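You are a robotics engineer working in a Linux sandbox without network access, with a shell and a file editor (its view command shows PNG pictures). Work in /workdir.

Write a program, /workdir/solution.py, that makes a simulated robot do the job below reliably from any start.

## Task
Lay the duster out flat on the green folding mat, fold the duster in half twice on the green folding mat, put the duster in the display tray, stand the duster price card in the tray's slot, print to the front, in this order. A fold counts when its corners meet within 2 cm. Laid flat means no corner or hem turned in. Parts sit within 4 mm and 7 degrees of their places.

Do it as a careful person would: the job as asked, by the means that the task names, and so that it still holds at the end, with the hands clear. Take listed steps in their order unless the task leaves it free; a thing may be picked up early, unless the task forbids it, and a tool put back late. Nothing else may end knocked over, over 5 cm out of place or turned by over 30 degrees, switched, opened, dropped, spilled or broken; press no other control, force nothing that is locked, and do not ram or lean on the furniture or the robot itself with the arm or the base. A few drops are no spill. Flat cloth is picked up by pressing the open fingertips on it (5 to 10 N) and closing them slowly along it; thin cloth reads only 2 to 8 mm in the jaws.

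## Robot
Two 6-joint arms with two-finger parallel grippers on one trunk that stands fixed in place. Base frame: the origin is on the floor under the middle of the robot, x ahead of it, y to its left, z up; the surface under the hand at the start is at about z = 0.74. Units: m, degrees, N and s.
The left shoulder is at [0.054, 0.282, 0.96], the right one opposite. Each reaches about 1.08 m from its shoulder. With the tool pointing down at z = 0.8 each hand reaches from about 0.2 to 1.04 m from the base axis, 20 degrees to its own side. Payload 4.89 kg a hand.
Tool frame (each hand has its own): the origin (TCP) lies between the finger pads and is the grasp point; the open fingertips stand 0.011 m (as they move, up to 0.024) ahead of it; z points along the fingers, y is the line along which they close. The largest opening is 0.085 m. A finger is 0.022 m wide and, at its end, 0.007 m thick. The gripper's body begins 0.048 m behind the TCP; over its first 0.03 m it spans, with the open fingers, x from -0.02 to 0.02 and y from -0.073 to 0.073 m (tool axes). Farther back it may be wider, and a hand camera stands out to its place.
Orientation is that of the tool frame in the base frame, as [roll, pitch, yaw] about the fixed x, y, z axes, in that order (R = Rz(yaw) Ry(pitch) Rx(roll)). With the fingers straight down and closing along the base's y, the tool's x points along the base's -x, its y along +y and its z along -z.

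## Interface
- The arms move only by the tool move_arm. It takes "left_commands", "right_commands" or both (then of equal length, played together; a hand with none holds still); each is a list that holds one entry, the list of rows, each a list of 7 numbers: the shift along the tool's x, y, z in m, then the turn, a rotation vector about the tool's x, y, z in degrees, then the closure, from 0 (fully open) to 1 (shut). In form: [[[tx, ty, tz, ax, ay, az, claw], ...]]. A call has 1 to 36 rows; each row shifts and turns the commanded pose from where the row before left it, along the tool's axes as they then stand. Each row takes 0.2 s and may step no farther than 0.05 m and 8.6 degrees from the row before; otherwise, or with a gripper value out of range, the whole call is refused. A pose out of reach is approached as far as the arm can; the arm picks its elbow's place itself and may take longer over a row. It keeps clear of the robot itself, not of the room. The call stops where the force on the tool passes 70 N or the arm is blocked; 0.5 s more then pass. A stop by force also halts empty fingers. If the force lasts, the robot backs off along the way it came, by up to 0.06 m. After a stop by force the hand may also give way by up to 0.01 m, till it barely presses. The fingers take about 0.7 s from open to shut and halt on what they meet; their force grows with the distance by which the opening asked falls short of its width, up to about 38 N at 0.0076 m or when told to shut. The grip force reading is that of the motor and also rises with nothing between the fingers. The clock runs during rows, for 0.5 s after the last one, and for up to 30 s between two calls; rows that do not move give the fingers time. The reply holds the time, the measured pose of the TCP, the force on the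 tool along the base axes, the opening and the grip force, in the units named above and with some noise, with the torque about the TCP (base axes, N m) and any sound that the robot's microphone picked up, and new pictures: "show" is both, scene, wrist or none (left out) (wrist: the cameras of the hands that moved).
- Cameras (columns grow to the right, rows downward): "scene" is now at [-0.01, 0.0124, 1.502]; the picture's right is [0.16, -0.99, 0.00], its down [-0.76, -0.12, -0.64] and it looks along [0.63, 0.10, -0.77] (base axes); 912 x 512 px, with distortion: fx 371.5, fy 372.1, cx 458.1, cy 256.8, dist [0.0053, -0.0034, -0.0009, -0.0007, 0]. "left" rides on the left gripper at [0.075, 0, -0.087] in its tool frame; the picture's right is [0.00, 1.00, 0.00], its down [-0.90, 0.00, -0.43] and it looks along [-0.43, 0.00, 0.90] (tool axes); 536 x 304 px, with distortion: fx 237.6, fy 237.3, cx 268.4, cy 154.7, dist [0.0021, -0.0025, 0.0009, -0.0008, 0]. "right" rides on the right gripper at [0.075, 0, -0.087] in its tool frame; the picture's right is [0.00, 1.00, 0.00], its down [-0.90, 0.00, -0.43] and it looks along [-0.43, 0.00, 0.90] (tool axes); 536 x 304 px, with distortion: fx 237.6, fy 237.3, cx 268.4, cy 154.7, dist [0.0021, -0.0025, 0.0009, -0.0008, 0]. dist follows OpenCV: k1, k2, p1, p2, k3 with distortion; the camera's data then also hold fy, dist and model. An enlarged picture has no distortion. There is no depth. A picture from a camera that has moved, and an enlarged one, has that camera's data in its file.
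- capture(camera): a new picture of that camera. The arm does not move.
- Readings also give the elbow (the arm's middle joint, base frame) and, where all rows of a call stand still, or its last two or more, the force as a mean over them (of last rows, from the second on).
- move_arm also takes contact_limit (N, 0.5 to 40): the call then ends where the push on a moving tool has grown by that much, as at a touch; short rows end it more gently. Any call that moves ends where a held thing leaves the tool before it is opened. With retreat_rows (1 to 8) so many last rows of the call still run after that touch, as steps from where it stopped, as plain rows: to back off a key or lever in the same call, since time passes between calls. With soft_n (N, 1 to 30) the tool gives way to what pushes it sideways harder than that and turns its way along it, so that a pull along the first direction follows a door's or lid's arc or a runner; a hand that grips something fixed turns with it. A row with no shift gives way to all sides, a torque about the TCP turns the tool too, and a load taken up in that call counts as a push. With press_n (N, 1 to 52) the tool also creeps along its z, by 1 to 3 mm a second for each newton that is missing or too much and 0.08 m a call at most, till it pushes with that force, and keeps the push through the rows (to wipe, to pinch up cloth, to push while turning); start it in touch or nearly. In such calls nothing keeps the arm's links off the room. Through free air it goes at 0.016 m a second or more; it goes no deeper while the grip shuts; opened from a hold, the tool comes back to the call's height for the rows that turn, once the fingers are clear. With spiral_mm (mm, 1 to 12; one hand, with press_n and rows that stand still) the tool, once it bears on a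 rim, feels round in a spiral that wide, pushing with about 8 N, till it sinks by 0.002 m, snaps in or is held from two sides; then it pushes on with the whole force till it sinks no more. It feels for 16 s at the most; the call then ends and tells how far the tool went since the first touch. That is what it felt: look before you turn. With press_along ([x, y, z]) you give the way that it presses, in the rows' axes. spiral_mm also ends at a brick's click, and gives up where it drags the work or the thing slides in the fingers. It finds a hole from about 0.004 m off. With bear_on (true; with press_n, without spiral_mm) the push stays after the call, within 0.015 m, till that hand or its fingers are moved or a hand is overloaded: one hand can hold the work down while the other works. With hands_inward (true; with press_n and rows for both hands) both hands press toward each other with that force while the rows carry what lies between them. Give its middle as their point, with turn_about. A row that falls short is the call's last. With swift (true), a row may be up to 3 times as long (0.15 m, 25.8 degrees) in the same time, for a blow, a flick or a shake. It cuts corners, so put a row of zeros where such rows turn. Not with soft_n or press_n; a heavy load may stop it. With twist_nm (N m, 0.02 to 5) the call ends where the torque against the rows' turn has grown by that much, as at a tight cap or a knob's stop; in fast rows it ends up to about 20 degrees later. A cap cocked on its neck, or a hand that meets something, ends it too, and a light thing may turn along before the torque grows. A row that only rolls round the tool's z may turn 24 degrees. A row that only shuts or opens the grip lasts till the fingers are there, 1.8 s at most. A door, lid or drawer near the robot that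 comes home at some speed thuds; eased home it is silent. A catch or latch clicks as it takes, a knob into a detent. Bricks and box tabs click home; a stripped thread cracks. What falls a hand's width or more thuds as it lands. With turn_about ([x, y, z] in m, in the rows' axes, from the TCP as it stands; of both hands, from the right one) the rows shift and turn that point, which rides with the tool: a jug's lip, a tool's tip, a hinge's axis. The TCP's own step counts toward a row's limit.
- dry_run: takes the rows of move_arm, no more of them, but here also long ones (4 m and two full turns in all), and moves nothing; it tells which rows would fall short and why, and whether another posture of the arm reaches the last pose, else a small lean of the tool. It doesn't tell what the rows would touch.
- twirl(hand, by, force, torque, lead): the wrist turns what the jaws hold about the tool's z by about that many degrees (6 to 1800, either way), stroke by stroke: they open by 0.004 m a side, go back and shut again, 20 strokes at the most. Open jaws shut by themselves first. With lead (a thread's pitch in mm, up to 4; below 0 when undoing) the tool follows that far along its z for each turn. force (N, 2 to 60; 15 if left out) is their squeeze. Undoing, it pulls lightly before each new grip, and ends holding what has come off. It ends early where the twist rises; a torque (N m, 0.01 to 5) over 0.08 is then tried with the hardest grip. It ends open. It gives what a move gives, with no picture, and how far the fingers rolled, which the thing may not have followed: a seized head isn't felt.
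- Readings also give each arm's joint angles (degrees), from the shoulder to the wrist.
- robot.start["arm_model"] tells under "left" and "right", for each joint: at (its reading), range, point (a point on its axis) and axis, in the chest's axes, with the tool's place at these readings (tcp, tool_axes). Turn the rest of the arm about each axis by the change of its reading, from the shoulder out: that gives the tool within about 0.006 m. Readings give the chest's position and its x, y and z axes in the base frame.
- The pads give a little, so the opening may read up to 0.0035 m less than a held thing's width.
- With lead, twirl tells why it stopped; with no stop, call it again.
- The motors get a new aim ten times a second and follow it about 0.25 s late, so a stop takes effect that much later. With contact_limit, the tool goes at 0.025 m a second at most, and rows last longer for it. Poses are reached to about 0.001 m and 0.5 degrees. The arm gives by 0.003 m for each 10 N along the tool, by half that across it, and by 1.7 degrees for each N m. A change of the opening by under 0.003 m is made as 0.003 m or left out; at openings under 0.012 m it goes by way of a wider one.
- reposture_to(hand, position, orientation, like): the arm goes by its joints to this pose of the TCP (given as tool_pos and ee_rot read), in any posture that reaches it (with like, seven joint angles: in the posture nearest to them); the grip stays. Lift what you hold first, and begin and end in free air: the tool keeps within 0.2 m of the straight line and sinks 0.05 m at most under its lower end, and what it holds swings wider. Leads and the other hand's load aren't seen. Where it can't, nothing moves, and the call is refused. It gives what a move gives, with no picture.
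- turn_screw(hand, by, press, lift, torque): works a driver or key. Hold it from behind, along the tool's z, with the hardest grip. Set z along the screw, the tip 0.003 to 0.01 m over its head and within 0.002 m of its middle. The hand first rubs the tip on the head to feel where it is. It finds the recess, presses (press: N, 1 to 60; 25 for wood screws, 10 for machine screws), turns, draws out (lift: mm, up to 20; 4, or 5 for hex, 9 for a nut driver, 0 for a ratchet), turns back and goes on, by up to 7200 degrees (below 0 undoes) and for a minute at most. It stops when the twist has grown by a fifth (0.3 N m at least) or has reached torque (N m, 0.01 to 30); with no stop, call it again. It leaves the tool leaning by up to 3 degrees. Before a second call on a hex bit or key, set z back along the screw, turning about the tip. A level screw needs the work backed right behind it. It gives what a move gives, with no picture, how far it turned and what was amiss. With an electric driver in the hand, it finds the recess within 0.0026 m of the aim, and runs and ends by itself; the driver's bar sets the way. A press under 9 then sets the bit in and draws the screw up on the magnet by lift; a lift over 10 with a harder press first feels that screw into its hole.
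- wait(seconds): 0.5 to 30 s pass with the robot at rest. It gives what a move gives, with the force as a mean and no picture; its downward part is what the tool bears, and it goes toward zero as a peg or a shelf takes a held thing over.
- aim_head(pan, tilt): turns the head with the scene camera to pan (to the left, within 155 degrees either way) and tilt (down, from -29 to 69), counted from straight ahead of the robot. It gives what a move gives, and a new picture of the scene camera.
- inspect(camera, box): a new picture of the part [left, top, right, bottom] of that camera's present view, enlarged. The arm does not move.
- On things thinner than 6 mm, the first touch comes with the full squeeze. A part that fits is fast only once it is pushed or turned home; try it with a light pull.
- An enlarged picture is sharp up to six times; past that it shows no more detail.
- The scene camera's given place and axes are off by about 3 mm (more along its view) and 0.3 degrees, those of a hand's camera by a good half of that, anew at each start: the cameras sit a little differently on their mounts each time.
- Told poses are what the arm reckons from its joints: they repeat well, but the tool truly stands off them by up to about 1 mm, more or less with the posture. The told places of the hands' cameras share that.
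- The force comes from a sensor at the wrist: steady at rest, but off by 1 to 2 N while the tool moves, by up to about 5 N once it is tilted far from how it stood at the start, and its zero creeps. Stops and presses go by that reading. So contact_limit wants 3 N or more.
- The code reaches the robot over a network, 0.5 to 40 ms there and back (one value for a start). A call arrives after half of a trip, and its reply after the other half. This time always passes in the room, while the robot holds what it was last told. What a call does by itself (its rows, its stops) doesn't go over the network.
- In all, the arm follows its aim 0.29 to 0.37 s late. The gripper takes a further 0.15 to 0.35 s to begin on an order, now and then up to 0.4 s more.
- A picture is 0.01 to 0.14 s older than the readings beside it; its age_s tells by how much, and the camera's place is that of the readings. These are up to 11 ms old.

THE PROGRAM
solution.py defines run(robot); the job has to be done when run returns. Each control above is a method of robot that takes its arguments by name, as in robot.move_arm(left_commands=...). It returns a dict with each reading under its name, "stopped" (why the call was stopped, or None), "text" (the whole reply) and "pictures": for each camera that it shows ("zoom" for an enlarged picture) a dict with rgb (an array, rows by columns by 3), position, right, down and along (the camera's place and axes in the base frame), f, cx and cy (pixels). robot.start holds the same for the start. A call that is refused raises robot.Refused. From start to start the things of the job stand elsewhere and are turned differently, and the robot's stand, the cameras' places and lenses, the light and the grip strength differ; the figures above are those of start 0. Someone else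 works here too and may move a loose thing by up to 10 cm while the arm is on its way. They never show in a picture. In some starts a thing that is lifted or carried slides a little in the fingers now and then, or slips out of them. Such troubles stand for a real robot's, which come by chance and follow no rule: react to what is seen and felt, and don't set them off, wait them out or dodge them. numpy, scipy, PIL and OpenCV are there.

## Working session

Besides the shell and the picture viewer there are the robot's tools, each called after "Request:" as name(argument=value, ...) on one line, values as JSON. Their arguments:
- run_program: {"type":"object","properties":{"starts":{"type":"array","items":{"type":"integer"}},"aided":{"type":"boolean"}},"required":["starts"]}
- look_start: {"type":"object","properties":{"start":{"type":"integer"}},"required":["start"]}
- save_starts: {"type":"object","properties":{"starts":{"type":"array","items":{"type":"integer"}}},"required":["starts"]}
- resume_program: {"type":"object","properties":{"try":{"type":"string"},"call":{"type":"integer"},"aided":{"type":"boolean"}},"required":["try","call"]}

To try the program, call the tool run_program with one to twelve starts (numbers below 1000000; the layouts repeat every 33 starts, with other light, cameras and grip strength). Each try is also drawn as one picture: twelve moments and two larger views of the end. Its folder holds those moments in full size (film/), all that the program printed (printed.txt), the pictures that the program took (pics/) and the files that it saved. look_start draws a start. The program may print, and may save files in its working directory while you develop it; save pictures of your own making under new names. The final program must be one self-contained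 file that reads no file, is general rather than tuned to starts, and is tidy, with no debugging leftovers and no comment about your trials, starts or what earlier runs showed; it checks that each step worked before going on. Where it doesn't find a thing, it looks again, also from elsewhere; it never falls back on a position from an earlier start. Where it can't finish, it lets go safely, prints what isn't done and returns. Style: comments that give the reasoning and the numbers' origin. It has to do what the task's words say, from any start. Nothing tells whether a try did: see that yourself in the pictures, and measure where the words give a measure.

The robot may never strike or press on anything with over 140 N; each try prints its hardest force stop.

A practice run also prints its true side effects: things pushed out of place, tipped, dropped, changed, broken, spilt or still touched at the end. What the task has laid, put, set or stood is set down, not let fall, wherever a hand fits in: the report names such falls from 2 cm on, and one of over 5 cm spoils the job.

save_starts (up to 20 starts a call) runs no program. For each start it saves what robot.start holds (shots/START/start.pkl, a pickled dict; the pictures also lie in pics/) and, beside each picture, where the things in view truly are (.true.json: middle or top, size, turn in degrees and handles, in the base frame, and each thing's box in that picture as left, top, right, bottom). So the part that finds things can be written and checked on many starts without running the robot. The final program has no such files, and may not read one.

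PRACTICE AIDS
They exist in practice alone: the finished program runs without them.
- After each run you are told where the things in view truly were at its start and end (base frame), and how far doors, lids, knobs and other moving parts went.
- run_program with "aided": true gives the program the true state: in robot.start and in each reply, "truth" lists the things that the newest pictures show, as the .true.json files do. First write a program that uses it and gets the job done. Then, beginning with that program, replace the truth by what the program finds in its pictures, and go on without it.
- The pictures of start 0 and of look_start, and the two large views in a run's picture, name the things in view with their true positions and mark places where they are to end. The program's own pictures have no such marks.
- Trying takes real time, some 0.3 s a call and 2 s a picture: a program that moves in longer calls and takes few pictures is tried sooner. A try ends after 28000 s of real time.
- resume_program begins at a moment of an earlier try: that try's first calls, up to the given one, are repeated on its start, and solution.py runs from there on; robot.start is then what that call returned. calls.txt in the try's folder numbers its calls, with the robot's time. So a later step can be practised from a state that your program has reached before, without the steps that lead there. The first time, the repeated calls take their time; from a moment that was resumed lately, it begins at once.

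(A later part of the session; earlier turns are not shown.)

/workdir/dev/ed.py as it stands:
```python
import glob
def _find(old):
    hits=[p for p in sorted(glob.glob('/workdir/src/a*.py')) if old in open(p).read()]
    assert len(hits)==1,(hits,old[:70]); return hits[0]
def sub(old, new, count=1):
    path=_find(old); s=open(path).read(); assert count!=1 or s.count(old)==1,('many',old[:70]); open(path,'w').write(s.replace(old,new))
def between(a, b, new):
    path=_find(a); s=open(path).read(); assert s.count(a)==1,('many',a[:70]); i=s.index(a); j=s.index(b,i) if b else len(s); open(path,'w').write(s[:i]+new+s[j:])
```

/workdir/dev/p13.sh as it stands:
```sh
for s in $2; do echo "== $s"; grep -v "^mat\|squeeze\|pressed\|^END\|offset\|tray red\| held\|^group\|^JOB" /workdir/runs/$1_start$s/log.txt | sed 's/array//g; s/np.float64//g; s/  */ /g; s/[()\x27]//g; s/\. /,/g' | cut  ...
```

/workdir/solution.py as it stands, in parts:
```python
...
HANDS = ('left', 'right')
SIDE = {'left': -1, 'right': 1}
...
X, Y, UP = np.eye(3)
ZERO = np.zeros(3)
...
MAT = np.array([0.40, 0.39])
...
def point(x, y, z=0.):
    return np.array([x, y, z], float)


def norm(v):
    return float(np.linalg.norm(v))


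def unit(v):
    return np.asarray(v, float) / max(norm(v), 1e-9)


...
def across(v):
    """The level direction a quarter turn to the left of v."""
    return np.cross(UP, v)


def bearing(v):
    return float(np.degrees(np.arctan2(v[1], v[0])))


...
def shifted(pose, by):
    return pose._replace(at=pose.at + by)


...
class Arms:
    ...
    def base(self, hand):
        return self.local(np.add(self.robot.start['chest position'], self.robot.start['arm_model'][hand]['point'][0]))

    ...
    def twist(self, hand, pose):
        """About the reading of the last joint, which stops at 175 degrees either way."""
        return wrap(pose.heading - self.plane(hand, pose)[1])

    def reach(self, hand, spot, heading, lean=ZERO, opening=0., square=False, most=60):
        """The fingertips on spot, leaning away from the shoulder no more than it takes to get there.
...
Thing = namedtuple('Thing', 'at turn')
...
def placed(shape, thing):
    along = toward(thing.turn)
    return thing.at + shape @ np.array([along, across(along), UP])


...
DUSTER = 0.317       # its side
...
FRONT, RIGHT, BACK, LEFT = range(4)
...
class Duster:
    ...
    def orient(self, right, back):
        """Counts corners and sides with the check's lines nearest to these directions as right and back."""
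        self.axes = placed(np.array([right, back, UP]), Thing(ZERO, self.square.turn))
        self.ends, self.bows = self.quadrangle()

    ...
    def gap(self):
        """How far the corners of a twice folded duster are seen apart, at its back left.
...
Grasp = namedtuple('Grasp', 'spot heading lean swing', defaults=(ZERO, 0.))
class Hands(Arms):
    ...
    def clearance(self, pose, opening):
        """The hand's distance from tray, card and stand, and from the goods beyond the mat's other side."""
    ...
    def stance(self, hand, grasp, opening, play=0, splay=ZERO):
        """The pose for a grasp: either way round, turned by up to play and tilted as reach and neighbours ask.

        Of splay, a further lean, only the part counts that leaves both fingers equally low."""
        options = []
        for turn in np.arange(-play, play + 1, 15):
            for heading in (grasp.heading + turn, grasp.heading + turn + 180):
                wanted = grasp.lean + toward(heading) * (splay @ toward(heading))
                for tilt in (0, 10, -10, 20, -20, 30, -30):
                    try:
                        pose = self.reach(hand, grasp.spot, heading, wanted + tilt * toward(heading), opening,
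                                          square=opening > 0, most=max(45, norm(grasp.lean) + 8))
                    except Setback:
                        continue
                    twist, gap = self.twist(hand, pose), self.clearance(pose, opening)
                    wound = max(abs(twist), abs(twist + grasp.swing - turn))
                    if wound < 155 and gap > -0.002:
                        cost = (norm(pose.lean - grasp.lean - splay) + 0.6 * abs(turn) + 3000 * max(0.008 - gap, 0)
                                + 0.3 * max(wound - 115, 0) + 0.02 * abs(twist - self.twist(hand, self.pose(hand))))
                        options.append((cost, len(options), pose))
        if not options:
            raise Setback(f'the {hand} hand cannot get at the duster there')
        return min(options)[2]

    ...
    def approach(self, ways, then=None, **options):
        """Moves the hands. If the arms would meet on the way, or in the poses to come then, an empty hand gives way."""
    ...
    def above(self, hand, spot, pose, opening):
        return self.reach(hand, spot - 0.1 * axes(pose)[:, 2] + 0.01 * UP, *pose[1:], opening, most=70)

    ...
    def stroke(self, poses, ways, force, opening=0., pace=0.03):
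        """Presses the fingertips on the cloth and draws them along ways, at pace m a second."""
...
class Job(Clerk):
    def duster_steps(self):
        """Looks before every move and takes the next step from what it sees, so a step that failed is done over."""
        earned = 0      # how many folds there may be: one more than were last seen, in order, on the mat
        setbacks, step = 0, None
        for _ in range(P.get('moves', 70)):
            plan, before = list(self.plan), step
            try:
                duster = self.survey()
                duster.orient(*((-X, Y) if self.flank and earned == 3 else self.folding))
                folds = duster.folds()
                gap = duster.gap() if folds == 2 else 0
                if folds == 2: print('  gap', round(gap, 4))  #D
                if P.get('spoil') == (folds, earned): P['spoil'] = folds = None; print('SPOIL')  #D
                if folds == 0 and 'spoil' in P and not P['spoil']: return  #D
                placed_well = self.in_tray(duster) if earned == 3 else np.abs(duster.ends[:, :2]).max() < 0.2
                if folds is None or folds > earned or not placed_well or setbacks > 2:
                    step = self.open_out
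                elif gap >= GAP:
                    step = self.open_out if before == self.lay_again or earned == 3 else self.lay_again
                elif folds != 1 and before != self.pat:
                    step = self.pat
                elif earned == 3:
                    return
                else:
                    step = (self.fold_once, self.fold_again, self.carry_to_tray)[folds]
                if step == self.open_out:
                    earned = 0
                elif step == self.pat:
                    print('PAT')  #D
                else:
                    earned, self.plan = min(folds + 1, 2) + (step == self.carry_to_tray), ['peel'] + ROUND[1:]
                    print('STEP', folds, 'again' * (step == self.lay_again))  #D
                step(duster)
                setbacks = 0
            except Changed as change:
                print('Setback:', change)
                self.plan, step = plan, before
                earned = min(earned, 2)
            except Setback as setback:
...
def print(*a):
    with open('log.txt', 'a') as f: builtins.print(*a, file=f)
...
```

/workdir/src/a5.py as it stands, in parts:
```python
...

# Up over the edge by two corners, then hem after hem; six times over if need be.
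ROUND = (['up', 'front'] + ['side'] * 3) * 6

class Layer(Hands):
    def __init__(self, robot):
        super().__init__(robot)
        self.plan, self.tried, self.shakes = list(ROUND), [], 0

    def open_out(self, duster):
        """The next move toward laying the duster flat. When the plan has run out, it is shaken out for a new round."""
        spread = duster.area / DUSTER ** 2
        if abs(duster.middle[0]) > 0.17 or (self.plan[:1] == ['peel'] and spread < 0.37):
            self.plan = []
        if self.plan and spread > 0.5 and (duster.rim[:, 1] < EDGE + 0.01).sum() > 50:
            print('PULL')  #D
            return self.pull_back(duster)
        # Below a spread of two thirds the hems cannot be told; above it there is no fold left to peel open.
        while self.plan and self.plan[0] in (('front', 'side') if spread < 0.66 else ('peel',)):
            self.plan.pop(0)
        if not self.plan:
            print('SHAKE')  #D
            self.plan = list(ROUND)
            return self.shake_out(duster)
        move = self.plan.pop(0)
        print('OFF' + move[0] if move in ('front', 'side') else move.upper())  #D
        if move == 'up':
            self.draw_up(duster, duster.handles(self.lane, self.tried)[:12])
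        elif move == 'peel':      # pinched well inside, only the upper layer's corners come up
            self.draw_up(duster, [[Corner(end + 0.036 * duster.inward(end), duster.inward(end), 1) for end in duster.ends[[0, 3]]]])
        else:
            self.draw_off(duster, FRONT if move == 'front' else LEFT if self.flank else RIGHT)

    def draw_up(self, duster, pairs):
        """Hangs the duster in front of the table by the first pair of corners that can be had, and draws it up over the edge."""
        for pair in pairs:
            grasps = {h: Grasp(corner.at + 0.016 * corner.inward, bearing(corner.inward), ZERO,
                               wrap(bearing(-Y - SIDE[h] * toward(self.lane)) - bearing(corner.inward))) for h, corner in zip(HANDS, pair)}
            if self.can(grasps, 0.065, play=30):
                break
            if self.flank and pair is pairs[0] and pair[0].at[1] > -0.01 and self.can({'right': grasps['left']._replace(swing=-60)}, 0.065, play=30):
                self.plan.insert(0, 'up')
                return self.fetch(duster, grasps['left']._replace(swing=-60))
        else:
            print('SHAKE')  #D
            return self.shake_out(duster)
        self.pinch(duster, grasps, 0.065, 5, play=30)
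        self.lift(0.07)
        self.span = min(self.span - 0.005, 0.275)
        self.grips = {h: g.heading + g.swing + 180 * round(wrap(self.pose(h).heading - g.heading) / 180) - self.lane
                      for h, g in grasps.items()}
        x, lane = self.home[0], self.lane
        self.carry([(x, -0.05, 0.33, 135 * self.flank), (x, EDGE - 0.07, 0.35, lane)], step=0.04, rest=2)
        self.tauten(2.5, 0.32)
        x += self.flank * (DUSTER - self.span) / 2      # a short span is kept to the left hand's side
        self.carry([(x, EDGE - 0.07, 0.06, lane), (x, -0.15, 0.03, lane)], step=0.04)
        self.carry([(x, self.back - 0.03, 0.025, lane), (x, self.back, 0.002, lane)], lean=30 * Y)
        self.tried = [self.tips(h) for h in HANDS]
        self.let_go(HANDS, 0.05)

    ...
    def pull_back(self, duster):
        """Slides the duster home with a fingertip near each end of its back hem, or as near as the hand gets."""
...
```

```bash
cd /workdir; for s in 213 246 239; do echo == $s; grep -v "^mat\|offset\|taut\|dodge" runs/071_start$s/log.txt | sed 's/array//g; s/np.float64//g; s/  */ /g; s/| open.*//; s/call.*folds//' | cut -c1-150 | sed -n 6,34p; done; cat dev/v4.py
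```

```text
== 213
SURVEY 10  None area 0.31 at [84 53] 36.0 sides [264 32 228 168] bows [35 5 44 16] 
UP
 stance ('left', 99, ([-2., 11.])) ('right', 84, ([0., 0.]))
 squeeze [0.002, 0.0024]
SURVEY 15  None area 0.81 at [ 37 -72] -5.0 sides [278 304 268 279] bows [ 5 5 15 10] 
PULL
 pressed [(2.8), (2.2)] [(4.7), (0.9)]
SURVEY 18  None area 0.91 at [ 13 -28] -9.0 sides [308 307 287 280] bows [4 7 6 7] miss [11 7 12 34] 
OFFf
 stance ('right', 171, ([0., 0.])) ('left', 171, ([0., 0.]))
 squeeze [0.0024, 0.0]
 squeeze [0.0028]
SURVEY 24  None area 0.64 at [ 41 -105] -8.0 sides [175 305 221 305] bows [ 8 4 2 17] 
PULL
 pressed [(1.1), (-0.8)] [(3.8), (1.0)]
SURVEY 27  None area 0.9 at [-13 -51] -21.0 sides [245 308 305 309] bows [ 4 28 2 5] miss [14 62 10 9] 
PULL
 pressed [(1.2), (-0.4)] [(5.0), (3.8)]
SURVEY 30  None area 0.9 at [ -9 -40] -12.0 sides [302 310 307 275] bows [16 6 7 39] miss [30 13 5 13] 
PULL
 pressed [(1.0), (0.4)] [(3.3), (1.3)]
SURVEY 33  None area 0.87 at [ 0 -33] -9.0 sides [298 306 302 266] bows [22 3 9 41] miss [38 12 5 19] 
OFFs
Setback: the left hand cannot get at the duster there
SURVEY 36  None area 0.87 at [ 0 -33] -9.0 sides [298 306 302 265] bows [22 3 9 42] miss [38 12 5 19] 
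OFFs
Setback: the left hand cannot get at the duster there
SURVEY 39  None area 0.87 at [ 0 -33] -9.0 sides [296 307 302 267] bows [21 3 9 41] miss [37 12 5 19] 
OFFs
== 246
SURVEY 10  None area 0.31 at [90 59] -44.0 sides [114 198 226 184] bows [10 50 28 19] 
UP
 stance ('left', 95, ([-1., 12.])) ('right', 77, ([0., 0.]))
 squeeze [0.0021, 0.0029]
SURVEY 15  None area 0.83 at [ 51 -66] -4.0 sides [288 288 297 298] bows [ 3 6 12 19] 
PULL
 pressed [(2.6), (-0.8)] [(4.5), (2.2)]
SURVEY 18  None area 0.88 at [ 26 -36] -3.0 sides [310 275 306 296] bows [ 5 4 5 20] miss [ 8 4 38 19] 
OFFf
 stance ('right', 177, ([0., 0.])) ('left', 177, ([0., 0.]))
 squeeze [0.0127, 0.0025]
SURVEY 24  None area 0.75 at [ 24 -85] -2.0 sides [234 302 255 302] bows [ 3 3 10 12] 
PULL
 pressed [(2.9), (0.6)] [(2.9), (3.0)]
SURVEY 27  None area 0.95 at [ 7 -40] -8.0 sides [305 309 289 307] bows [ 5 7 11 14] miss [10 6 8 22] 
PULL
 pressed [(2.5), (-0.2)] [(3.7), (3.9)]
SURVEY 30  None area 0.93 at [ 11 -30] -6.0 sides [290 313 289 306] bows [ 8 7 11 17] miss [23 5 9 21] 
OFFs
Setback: the left hand cannot get at the duster there
SURVEY 33  None area 0.93 at [ 11 -30] -6.0 sides [291 312 289 306] bows [ 7 6 11 18] miss [23 5 9 21] 
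OFFs
Setback: the left hand cannot get at the duster there
SURVEY 36  None area 0.93 at [ 11 -31] -6.0 sides [290 312 289 307] bows [ 8 6 11 18] miss [24 5 9 21] 
OFFs
Setback: the left hand cannot get at the duster there
SURVEY 39  None area 0.93 at [ 11 -30] -6.0 sides [291 311 291 304] bows [ 7 6 10 17] miss [23 5 8 21] 
SHAKE
 stance ('right', 129, ([0., 0.]))
== 239
SURVEY 9  None area 0.35 at [41 67] 13.0 sides [262 220 114 158] bows [19 40 24 23] 
UP
 stance ('left', 129, ([-8., 11.])) ('right', 91, ([0., 0.]))
 squeeze [0.0032, 0.0024]
SURVEY 14  None area 0.81 at [ 35 -53] -6.0 sides [292 311 258 270] bows [ 7 15 6 23] 
PULL
 pressed [(1.5), (0.2)] [(3.7), (1.4)]
SURVEY 17  None area 0.87 at [ 25 -27] -7.0 sides [296 310 294 275] bows [ 8 12 3 41] miss [37 10 9 16] 
OFFf
 stance ('right', 173, ([0., 0.])) ('left', 173, ([0., 0.]))
 squeeze [0.0024, 0.002]
SURVEY 23  None area 0.82 at [ 13 -75] 3.0 sides [267 308 253 302] bows [12 4 6 3] 
PULL
 pressed [(1.8), (-0.8)] [(3.7), (5.3)]
SURVEY 26  None area 0.95 at [ 19 -30] -2.0 sides [298 314 313 301] bows [ 9 6 2 19] miss [16 8 3 5] 
OFFs
 stance ('right', 88, ([0., 0.])) ('left', 103, ([-10., 42.]))
 squeeze [0.0028, 0.002]
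SURVEY 32  None area 0.72 at [ 40 -96] -4.0 sides [205 304 244 312] bows [21 4 3 17] 
PULL
 pressed [(1.7), (-1.0)] [(3.6), (4.0)]
SURVEY 35  None area 0.9 at [ 34 -31] 3.0 sides [245 307 313 316] bows [6 7 3 8] miss [66 9 5 7] 
OFFs
 stance ('right', 93, ([0., 0.])) ('left', 108, ([-10., 29.]))
 squeeze [0.002, 0.002]
SURVEY 41  None area 0.49 at [ 52 -114] -3.0 sides [158 286 241 255] bows [17 13 27 19] 
UP
 stance ('left', -185, ([-16., 1.])) ('right', 134, ([0., 0.]))
 squeeze [0.0024, 0.0016]
from v2 import *
def store(d): return pickle.load(open(d+'/data.pkl','rb')) if os.path.exists(d+'/data.pkl') else []
def surveys(d):
    S=store(d); out=[]
    for k,e in enumerate(S):
        if e['tag']=='survey0':
            F=Fr(e['frame']); out.append(([View(e['pic'],F),View(S[k+1]['pic'],F)],S[k+1]['truth'].get('duster'),F,e['t']))
    return out
def plain(v,t,F,half=0.21,pitch=0.0016,c=ZERO):
    P=Patch(v,point(c[0],c[1],0.002),half,pitch,X,-Y); im=np.ascontiguousarray(np.clip(P.rgb[...,::-1]*1.3,0,255).astype(np.uint8))
    px=lambda q:tuple(int(round(x)) for x in (q-P.corner)@np.linalg.pinv(P.steps))
    if t:
        for k,p in enumerate(F.local(t['own_corners'])): cv2.circle(im,px(v[0].moved(p,0.002*UP,UP)),4,(255,0,0) if p[2]<0.006 else (0,0,255),1)
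    return im
if __name__=='__main__':
    n=sys.argv[1]; ks=[int(x) for x in sys.argv[2].split(',')] if sys.argv[2]!='all' else None; cols=int(sys.argv[3]); sel=[int(x) for x in sys.argv[4].split(',')] if len(sys.argv)>4 and sys.argv[4]!='all' else None
    pitch=float(sys.argv[5]) if len(sys.argv)>5 else 0.0016
    ims=[];nm=[]
    for d in runs(n):
        s=int(d.split('start')[-1])
        if sel and s not in sel: continue
        Q=surveys(d)
        for k in (ks or range(len(Q))):
            if -len(Q)<=k<len(Q): v,t,F,tt=Q[k]; ims.append(plain(v,t,F,pitch=pitch)); nm.append(f'{s}/{k} '+(str(t['lies_open']) if t else ''))
            else: ims.append(np.zeros((10,10,3),np.uint8)); nm.append('')
    mont(ims,cols,'/workdir/view/v.png',nm)
```

```bash
cd /workdir/dev; sed -i 's/def plain(v,t,F,half=0.21/def plain(v,t,F,half=0.26/' v4.py; python3 v4.py 071 2,3,4,5,6,7 6 206,213,239,246 0.0019
```

```text
(no output)
```

View /workdir/view/v.png

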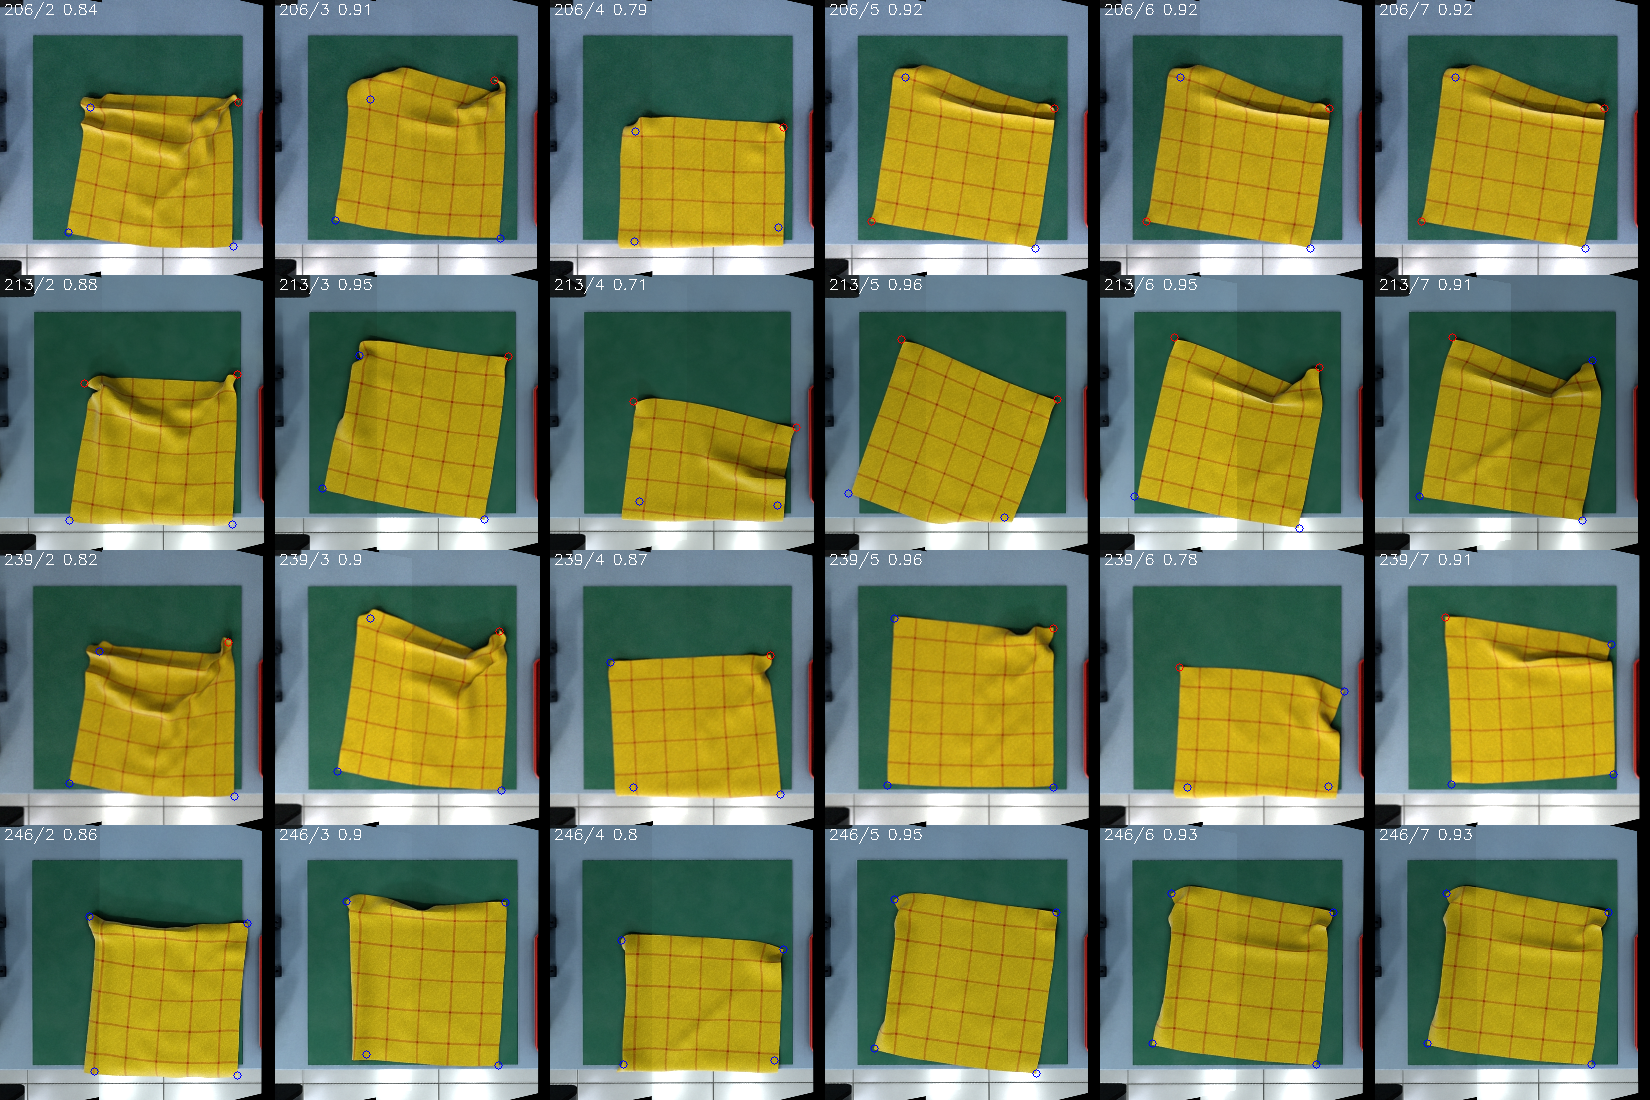

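```bash
cd /workdir/dev; python3 sm.py 066 8,15,41,48 | cut -c1-420; grep -n -A22 "def pull_back" ../src_old2/a5.py | cut -c1-170; python3 v4.py 066 2,3,4,5,6,7 6 8,15,41,48 0.0019
```

```text
8: 0:N/0.35 UP FETCH 1:N/0.35 UP 2:N/0.38 UP !the duster slipped from the fingers! 3:N/0.24[166,65,50,146] UP 4:N/0.71 OFFf !the duster could not be pinched up! 5:N/0.25 UP 6:N/0.49 UP 7:N/0.9 PULL 8:N/0.93 PULL 9:N/0.93 OFFf !the hands could not follow their way! 10:N/0.2[112,114,22,134] UP FETCH 11:N/0.28 UP 12:N/0.38 SHAKE 13:N/0.25[174,159,42,58] UP !a place is out of the left hand's reach! 14:N/0.18[17,171] UP !

15: 0:N/0.4 UP FETCH 1:N/0.32 UP 2:N/0.87 PULL 3:N/0.95 PULL 4:N/0.95 OFFf 5:N/0.79 PULL 6:N/0.97 PULL 7:N/0.96 OFFs !the left hand cannot get at the duster th! 8:N/0.96 OFFs !the left hand cannot get at the duster th! 9:N/0.96 OFFs !the left hand cannot get at the duster th! 10:N/0.96 SHAKE 11:N/0.26[168,57,75,157] UP 12:N/0.62 UP 13:0/0.95 PULL 14:N/0.95 PULL 15:N/0.96 OFFf 16:N/0.77 PULL 17:N/0.97 OFFs !the left h

41: 0:N/0.35 UP FETCH 1:N/0.34 UP 2:N/0.36 UP 3:N/0.31 UP 4:N/0.36 UP !a place is out of the left hand's reach! 5:N/0.14 UP 6:N/0.45 UP 7:N/0.78 PULL 8:N/0.83 PULL 9:N/0.85 OFFf 10:N/0.82 PULL 11:N/0.95 OFFs 12:N/0.68 PULL 13:N/0.94 OFFs 14:N/0.75 PULL 15:N/0.86 OFFs !the left hand cannot get at the duster th! 16:N/0.86 SHAKE 17:N/0.25 UP 18:N/0.51 UP FETCH 19:N/0.43 UP NOT DONE: THE  END t 669.6 real 2192

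48: 0:N/0.4 UP FETCH 1:N/0.3 UP 2:N/0.77 PULL 3:N/0.88 PULL 4:N/0.87 OFFf 5:N/0.77 PULL 6:N/0.96 OFFs !the left hand cannot get at the duster th! 7:N/0.96 OFFs !the left hand cannot get at the duster th! 8:N/0.96 OFFs !the left hand cannot get at the duster th! 9:N/0.96 SHAKE 10:N/0.25 UP !the duster no longer lies where it was se! 11:N/0.25 UP !a place is out of the left hand's reach! 12:none !the duster is nowhere 

100:    def pull_back(self, duster):
101-        """Slides the duster home with a fingertip near each end of its back hem, or as near as the hand gets."""
102-        right, left = duster.ends[2:]
103-        line = unit(right - left)
104-        middle = (left + right) / 2 - across(line) * DUSTER / 2
105-        spots = {self.west: left + 0.025 * line - 0.025 * across(line),
106-                 self.east: right - 0.025 * line - (0.105 if self.flank else 0.025) * across(line)}
107-        ways = {h: placed(spot - middle, Thing(self.home, -bearing(line))) - spot for h, spot in spots.items()}
108-        poses = {}
109-        for h, spot in spots.items():      # each hand leans as much as the farther end of its way needs
110-            far = max(ZERO, ways[h], key=lambda way: norm(spot + way - self.base(h)))
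111-            poses[h] = shifted(self.stance(h, Grasp(spot + far + 0.003 * UP, self.pose(h).heading), 0, play=45), -far)
112-        self.move({h: [self.reach(h, spots[h] + 0.07 * UP, *p[1:])] for h, p in poses.items()}, opening=0)
113-        self.stroke(poses, ways, 4)
114-
115-    def shake_out(self, duster):
116-        """Hangs the duster from one corner, so that its folds fall open. Pinched well inside, only the top layer comes up."""
117-        corners = sorted(duster.corners(), key=lambda corner: -corner.merit)[:3]
118-        first = self.shakes // 2 % 3      # a corner that has not served twice gives way to the next best
119-        corners = corners[first:] + corners[:first] + [Corner(duster.middle, X, 0)]
120-        self.shakes += 1
121-        for corner, hand in itertools.product(corners, (self.near, self.far)):
122-            grasp = Grasp(level(corner.at) + 0.045 * corner.inward + 4 * CLOTH * UP, bearing(corner.inward))
```

View /workdir/view/v.png

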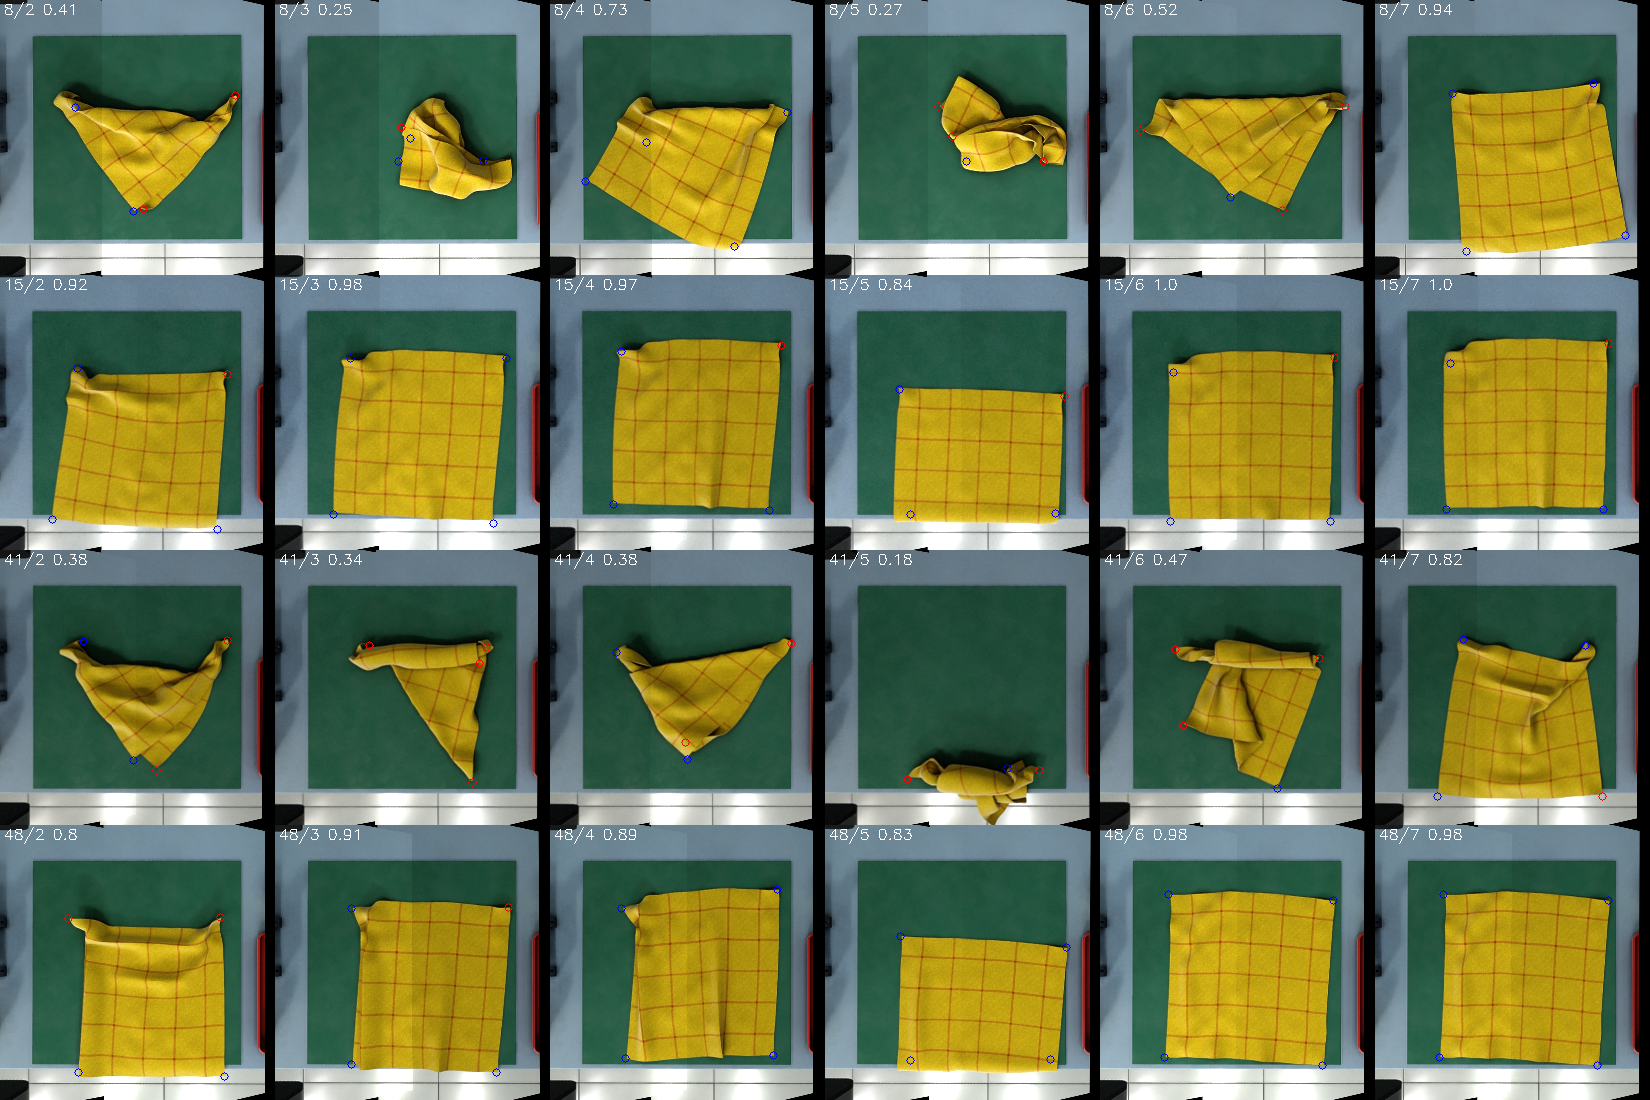

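```bash
cd /workdir; ls runs/066_start15; grep -n -A16 "def pull_back" runs/066_start15/*.py | cut -c1-190; grep -v "^mat\|offset\|taut" runs/071_start206/log.txt | sed 's/array//g; s/np.float64//g; s/  */ /g; s/| open.*//; s/sides.*//' | cut -c1-170 | sed -n 36,100p
```

```text
calls.txt
data.pkl
film
film.png
log.txt
pics
printed.txt
solution.py
1080:    def pull_back(self, duster):
1081-        """Slides the duster home by its back hem: with a hand on each end, or with the right one's open fingers on its middle."""
1082-        right, left = duster.ends[2:]
1083-        line = unit(right - left)
1084-        middle = (left + right) / 2 - across(line) * DUSTER / 2
1085-        if self.flank:
1086-            spots, opening, play = {'right': middle + (DUSTER / 2 - 0.03) * across(line)}, 0.075, 0
1087-        else:
1088-            spots = {h: end + 0.025 * (-across(line) - SIDE[h] * line) for h, end in zip(HANDS, (left, right))}
1089-            opening, play = 0, 45
1090-        ways = {h: placed(spot - middle, Thing(self.home, -bearing(line))) - spot for h, spot in spots.items()}
1091-        poses = {}
1092-        for h, spot in spots.items():      # each hand leans as much as the farther end of its way needs
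1093-            far = max(ZERO, ways[h], key=lambda way: norm(spot + way - self.base(h)))
1094-            heading = self.pose(h).heading if play else bearing(line) + 90
1095-            poses[h] = shifted(self.stance(h, Grasp(spot + far + 0.003 * UP, heading), opening, play), -far)
1096-        self.approach({h: [self.reach(h, spots[h] + 0.07 * UP, *p[1:], opening)] for h, p in poses.items()}, poses, opening=opening)
 stance ('right', 125, ([0., 0.]))
 squeeze [0.0]
 squeeze [0.0]
 squeeze [0.0]
Setback: the duster could not be pinched up
SURVEY 39 call 129 t 220.1 folds None area 0.9 at [ 3 -46] -9.0 
SHAKE
 stance ('right', 212, ([0., 0.]))
 squeeze [0.0024]
SURVEY 43 call 144 t 253.4 folds None area 0.25 at [28 17] 23.0 
UP
 stance ('left', 127, ([-11., 14.])) ('right', 186, ([0., 0.]))
 squeeze [0.0032, 0.0024]
 dodge (0, 0, 45)
 dodge (0, 0, 45)
 dodge (0, 0, 45)
SURVEY 48 call 174 t 328.2 folds None area 0.43 at [ 0 12] -33.0 
UP
 stance ('left', 95, ([-1., 10.])) ('right', 152, ([0., 0.]))
 squeeze [0.0019, 0.006]
 dodge (0, 0, 45)
 dodge (0, 0, 45)
 dodge (0, 0, 45)
SURVEY 53 call 198 t 381.9 folds None area 0.32 at [47 12] 1.0 
UP
 stance ('left', 146, ([ 7., -4.])) ('right', 105, ([0., 0.]))
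 squeeze [0.0024, 0.0065]
 dodge (0, 0, 45)
 dodge (0, 0, 45)
 dodge (0, 0, 45)
 MISS 0.006 ['left', 'right']
SURVEY 58 call 225 t 422.6 folds None area 0.22 at [-19 17] -34.0 
UP
FETCH
 stance ('right', -160, ([0., 0.]))
 squeeze [0.0029]
SURVEY 62 call 238 t 460.4 folds None area 0.22 at [1 7] 9.0 
UP
 stance ('left', 87, ([ 2., 44.])) ('right', 115, ([0., 0.]))
Setback: the duster no longer lies where it was seen
SURVEY 67 call 247 t 470.8 folds None area 0.22 at [1 7] 9.0 
UP
 stance ('left', 87, ([ 3., 44.])) ('right', 115, ([0., 0.]))
 squeeze [0.0032, 0.0076]
 dodge (0, 0, 45)
 dodge (0, 0, 45)
 dodge (0, 0, 45)
SURVEY 72 call 272 t 517.1 folds None area 0.29 at [43 9] -30.0 
UP
 stance ('left', 113, ([-6., 15.])) ('right', 224, ([0., 0.]))
 squeeze [0.0043, 0.0019]
 dodge (0, 0, 45)
 MOVE stopped in row 28 (left hand): the force on the tool passed its limit at 80 N (the reading [0.0043, 0.0019]
Setback: the hands could not follow their way
SURVEY 77 call 295 t 565.0 folds None area 0.26 at [ 82 -40] -14.0 
UP
 stance ('left', -184, ([-17., 1.])) ('right', 114, ([0., 0.]))
 squeeze [0.0036, 0.0029]
 dodge (0, 0, 45)
 dodge (0, 0, 45)
 dodge (0, 0, 45)
SURVEY 82 call 326 t 618.8 folds None area 0.37 at [ 58 -16] 19.0 
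SHAKE
 stance ('right', 98, ([0., 0.]))
 squeeze [0.0024]
```

```bash
cd /workdir/dev; python3 v4.py 071 8,9,10,11,12,13,14,15,16,17,18,19,20,21 7 206,239 0.0022
```

```text
(no output)
```

View /workdir/view/v.png

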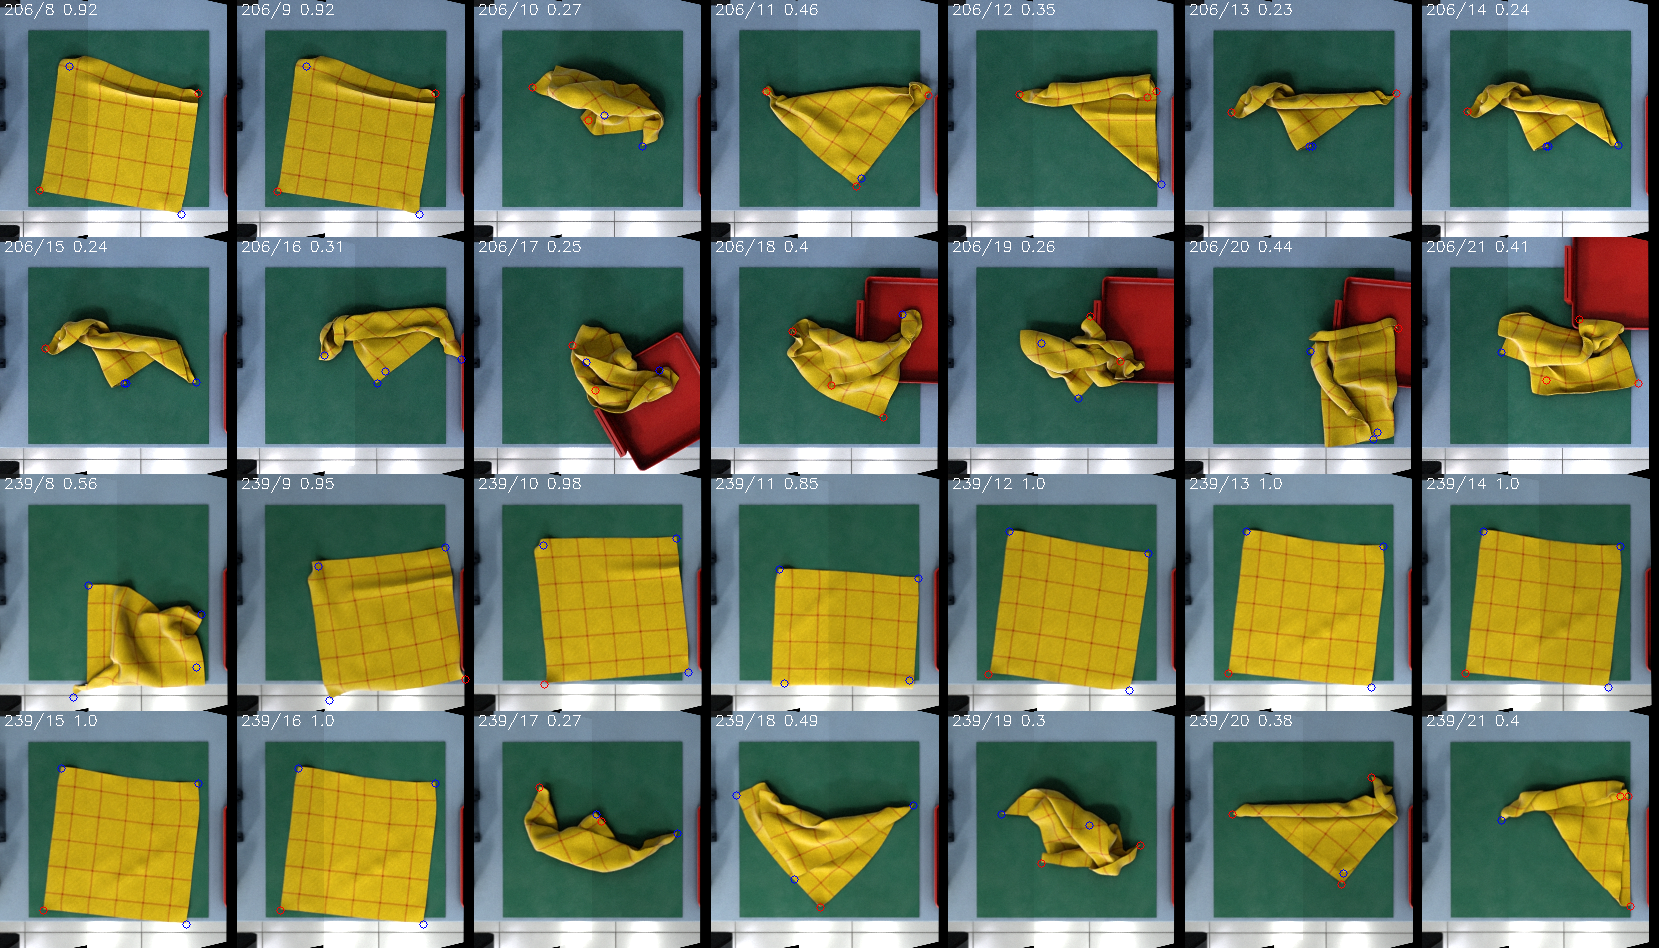

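```bash
cd /workdir/dev; python3 - <<'EOF'
from ed import *
between("# Up over the edge by two corners, then hem after hem; six times over if need be.", "    def open_out", '''class Layer(Hands):
    def __init__(self, robot):
        super().__init__(robot)
        self.plan, self.tried, self.shakes = [], [], 0

    def rounds(self):
        """Up over the edge by two corners, then hem after hem. From the table's end the side hems are out of reach."""
        return ['up', 'front'] * 12 if self.flank else (['up', 'front'] + ['side'] * 3) * 6

''')
sub("            self.plan = list(ROUND)\n", "            self.plan = self.rounds()\n")
sub("['peel'] + ROUND[1:]", "['peel'] + self.rounds()[1:]")
sub("        setbacks, step = 0, None\n", "        setbacks, step, self.plan = 0, None, self.rounds()\n")
sub("FRONT if move == 'front' else LEFT if self.flank else RIGHT)", "FRONT if move == 'front' else RIGHT)")
sub("x += self.flank * (DUSTER - self.span) / 2 ", "x += self.flank * max(0.28 - self.span, 0) / 2 ")
between("    def pull_back(self, duster):", "    def shake_out", '''    def pull_back(self, duster):
        """Slides the duster home by its back hem, with a fingertip near each end.

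        From the table's end only the right hand gets there; its open fingers tow the hem by the middle, nearly straight back."""
        duster.orient(X, Y)
        right, left = duster.ends[2:]
        line = unit(right - left)
        back = across(line)
        middle = (left + right) / 2 - back * DUSTER / 2
        if self.flank:
            x, y, _ = self.home - middle
            way = point(np.clip(x, -0.25 * abs(y), 0.25 * abs(y)), y + 0.01)      # the cloth lags by about 0.01 m
            spot = (left + right) / 2 - 0.03 * back
            pose = self.stance('right', Grasp(spot + 0.003 * UP, bearing(back)), 0.075)
            self.approach({'right': [self.above('right', spot, pose, 0.075)]}, {'right': pose}, opening=0.075)
            return self.stroke({'right': pose}, {'right': way}, 4, 0.075)
        spots = {h: end - 0.025 * (back + SIDE[h] * line) for h, end in zip(HANDS, (left, right))}
        ways = {h: placed(spot - middle, Thing(self.home, -bearing(line))) - spot for h, spot in spots.items()}
        poses = {}
        for h, spot in spots.items():      # each hand leans as much as the farther end of its way needs
            far = max(ZERO, ways[h], key=lambda way: norm(spot + way - self.base(h)))
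            poses[h] = shifted(self.stance(h, Grasp(spot + far + 0.003 * UP, self.pose(h).heading), 0, play=45), -far)
        self.approach({h: [self.reach(h, spots[h] + 0.07 * UP, *p[1:])] for h, p in poses.items()}, opening=0)
        self.stroke(poses, ways, 4)

''')
sub("twist, gap = self.twist(hand, pose), self.clearance(pose, opening)", "# Clear when shut, too: or the fingers might close on the tray's rim under the cloth.\n                    twist, gap = self.twist(hand, pose), min(self.clearance(pose, o) for o in (opening, opening / 2, 0))")
sub("np.abs(duster.ends[:, :2]).max() < 0.2\n", "np.abs(duster.ends[:, :2]).max() < MAT.max() / 2 + 0.01\n")
sub("                gap = duster.gap() if folds == 2 else 0\n", "                if P.get('lax', 99) <= _ and folds is None and duster.area > 0.094 and earned == 0 and duster.bows.max() < 0.02: folds = 0; print('LAX')  #D\n                gap = duster.gap() if folds == 2 else 0\n")
EOF
grep -n "ROUND" ../src/*.py; sed -n 1,16p ../src/a5.py; grep -n "def pat" -A4 ../src/a6.py; grep -n -B1 -A10 "def pull_back" ../runs/066_start15/solution.py | tail -3; grep -A3 "^PULL" ../runs/066_start15/log.txt ../runs/066_start48/log.txt -h | sed 's/np.float64//g; s/| open.*//; s/call.*folds//' | grep -v "^--\|OFF\|PULL" | cut -c1-150 | head -24; grep -h -B1 "^PULL" ../runs/066_start15/log.txt ../runs/066_start48/log.txt | grep SURV | sed 's/| open.*//; s/call.*folds//' | cut -c1-120
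```

```text
# ---------------------------------------------------------------- laying the duster out
#
# The cloth keeps its bends, even when it hangs. What does undo them is the table's front edge:
# a hem that is drawn up over it comes out straight.

EDGE = -0.21         # that edge, a little in front of the mat


class Layer(Hands):
    def __init__(self, robot):
        super().__init__(robot)
        self.plan, self.tried, self.shakes = [], [], 0

    def rounds(self):
137:    def pat(self, duster):
138-        """Presses the free corners down. They curl up by as much as 0.015 m, and one that was turned in tends to turn in again."""
139-        for k in range(4) if duster.folds() == 0 else [3]:
140-            inward = unit(duster.ends[k - 1] - duster.ends[k]) + unit(duster.ends[k - 3] - duster.ends[k])
141-            spot = duster.ends[k] + 0.012 * inward + 0.006 * UP
1088-            spots = {h: end + 0.025 * (-across(line) - SIDE[h] * line) for h, end in zip(HANDS, (left, right))}
1089-            opening, play = 0, 45
1090-        ways = {h: placed(spot - middle, Thing(self.home, -bearing(line))) - spot for h, spot in spots.items()}
  pressed [(2.1)] [(2.8)]
SURVEY 18  None area 0.95 at [ 11 -46] -3.0 sides [300 312 309 287] bows [ 5  3 17  4] miss [ 5 13  5 28] 
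  pressed [(2.0)] [(3.3)]
SURVEY 21  None area 0.95 at [ 14 -26] -2.0 sides [292 313 308 287] bows [ 5  4 17  5] miss [ 8 16  5 30] 
  pressed [(2.3)] [(4.4)]
SURVEY 30  None area 0.97 at [ 25 -51] -1.0 sides [299 311 313 291] bows [ 2  2 19  5] miss [10  9  7 28] 
  pressed [(2.1)] [(3.3)]
SURVEY 33  None area 0.96 at [ 26 -28] 0.0 sides [295 312 305 291] bows [ 2  3 20  7] miss [10 13  7 28] 
  pressed [(2.1)] [(3.5)]
SURVEY 59  None area 0.95 at [ 29 -49] 1.0 sides [303 303 308 308] bows [ 4  3 11  4] miss [ 8  6 13  8] 
  pressed [(1.9)] [(5.3)]
SURVEY 62  None area 0.96 at [ 26 -26] 0.0 sides [303 305 309 311] bows [3 3 9 4] miss [ 9  6 16  5] 
  pressed [(2.1)] [(4.2)]
SURVEY 71  None area 0.97 at [ 22 -26] -2.0 sides [300 308 312 314] bows [2 2 9 3] miss [12  5 11  5] 
  pressed [(2.5)] [(4.0)]
SURVEY 18  None area 0.88 at [ 30 -48] -3.0 sides [274 312 296 295] bows [11  3 13 13] miss [30 13  7 25] 
  pressed [(2.1)] [(5.1)]
SURVEY 21  None area 0.87 at [ 26 -29] 2.0 sides [276 314 294 286] bows [ 6  5 19 21] miss [16 25  7 36] 
  pressed [(2.3)] [(4.1)]
SURVEY 30  None area 0.96 at [ 21 -32] -3.0 sides [298 312 309 306] bows [ 3  3 11  2] miss [ 9 10  9 13] 
SURVEY 15  None area 0.87 at [ 10 -63] -6.0 sides [308 291 285 287] bows [ 9  4 21  9] miss [12 28 17 25] 
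SURVEY 18  None area 0.95 at [ 11 -46] -3.0 sides [300 312 309 287] bows [ 5  3 17  4] miss [ 5 13  5 28] 
SURVEY 27  None area 0.79 at [ 31 -84] -2.0 sides [306 242 311 252] bows [3 4 4 5] 
SURVEY 30  None area 0.97 at [ 25 -51] -1.0 sides [299 311 313 291] bows [ 2  2 19  5] miss [10  9  7 28] 
SURVEY 56  0 area 0.95 at [ 29 -53] 1.0 sides [310 304 304 310] bows [7 4 3 4] miss [10  5 10  8] 
SURVEY 59  None area 0.95 at [ 29 -49] 1.0 sides [303 303 308 308] bows [ 4  3 11  4] miss [ 8  6 13  8] 
SURVEY 68  None area 0.77 at [ 24 -86] -2.0 sides [301 241 314 252] bows [2 3 7 3] 
SURVEY 15  None area 0.77 at [ 22 -66] -2.0 sides [273 300 284 299] bows [ 3  5 20 27] 
SURVEY 18  None area 0.88 at [ 30 -48] -3.0 sides [274 312 296 295] bows [11  3 13 13] miss [30 13  7 25] 
SURVEY 27  None area 0.77 at [ 35 -83] -4.0 sides [300 234 312 253] bows [5 2 6 2] 
```

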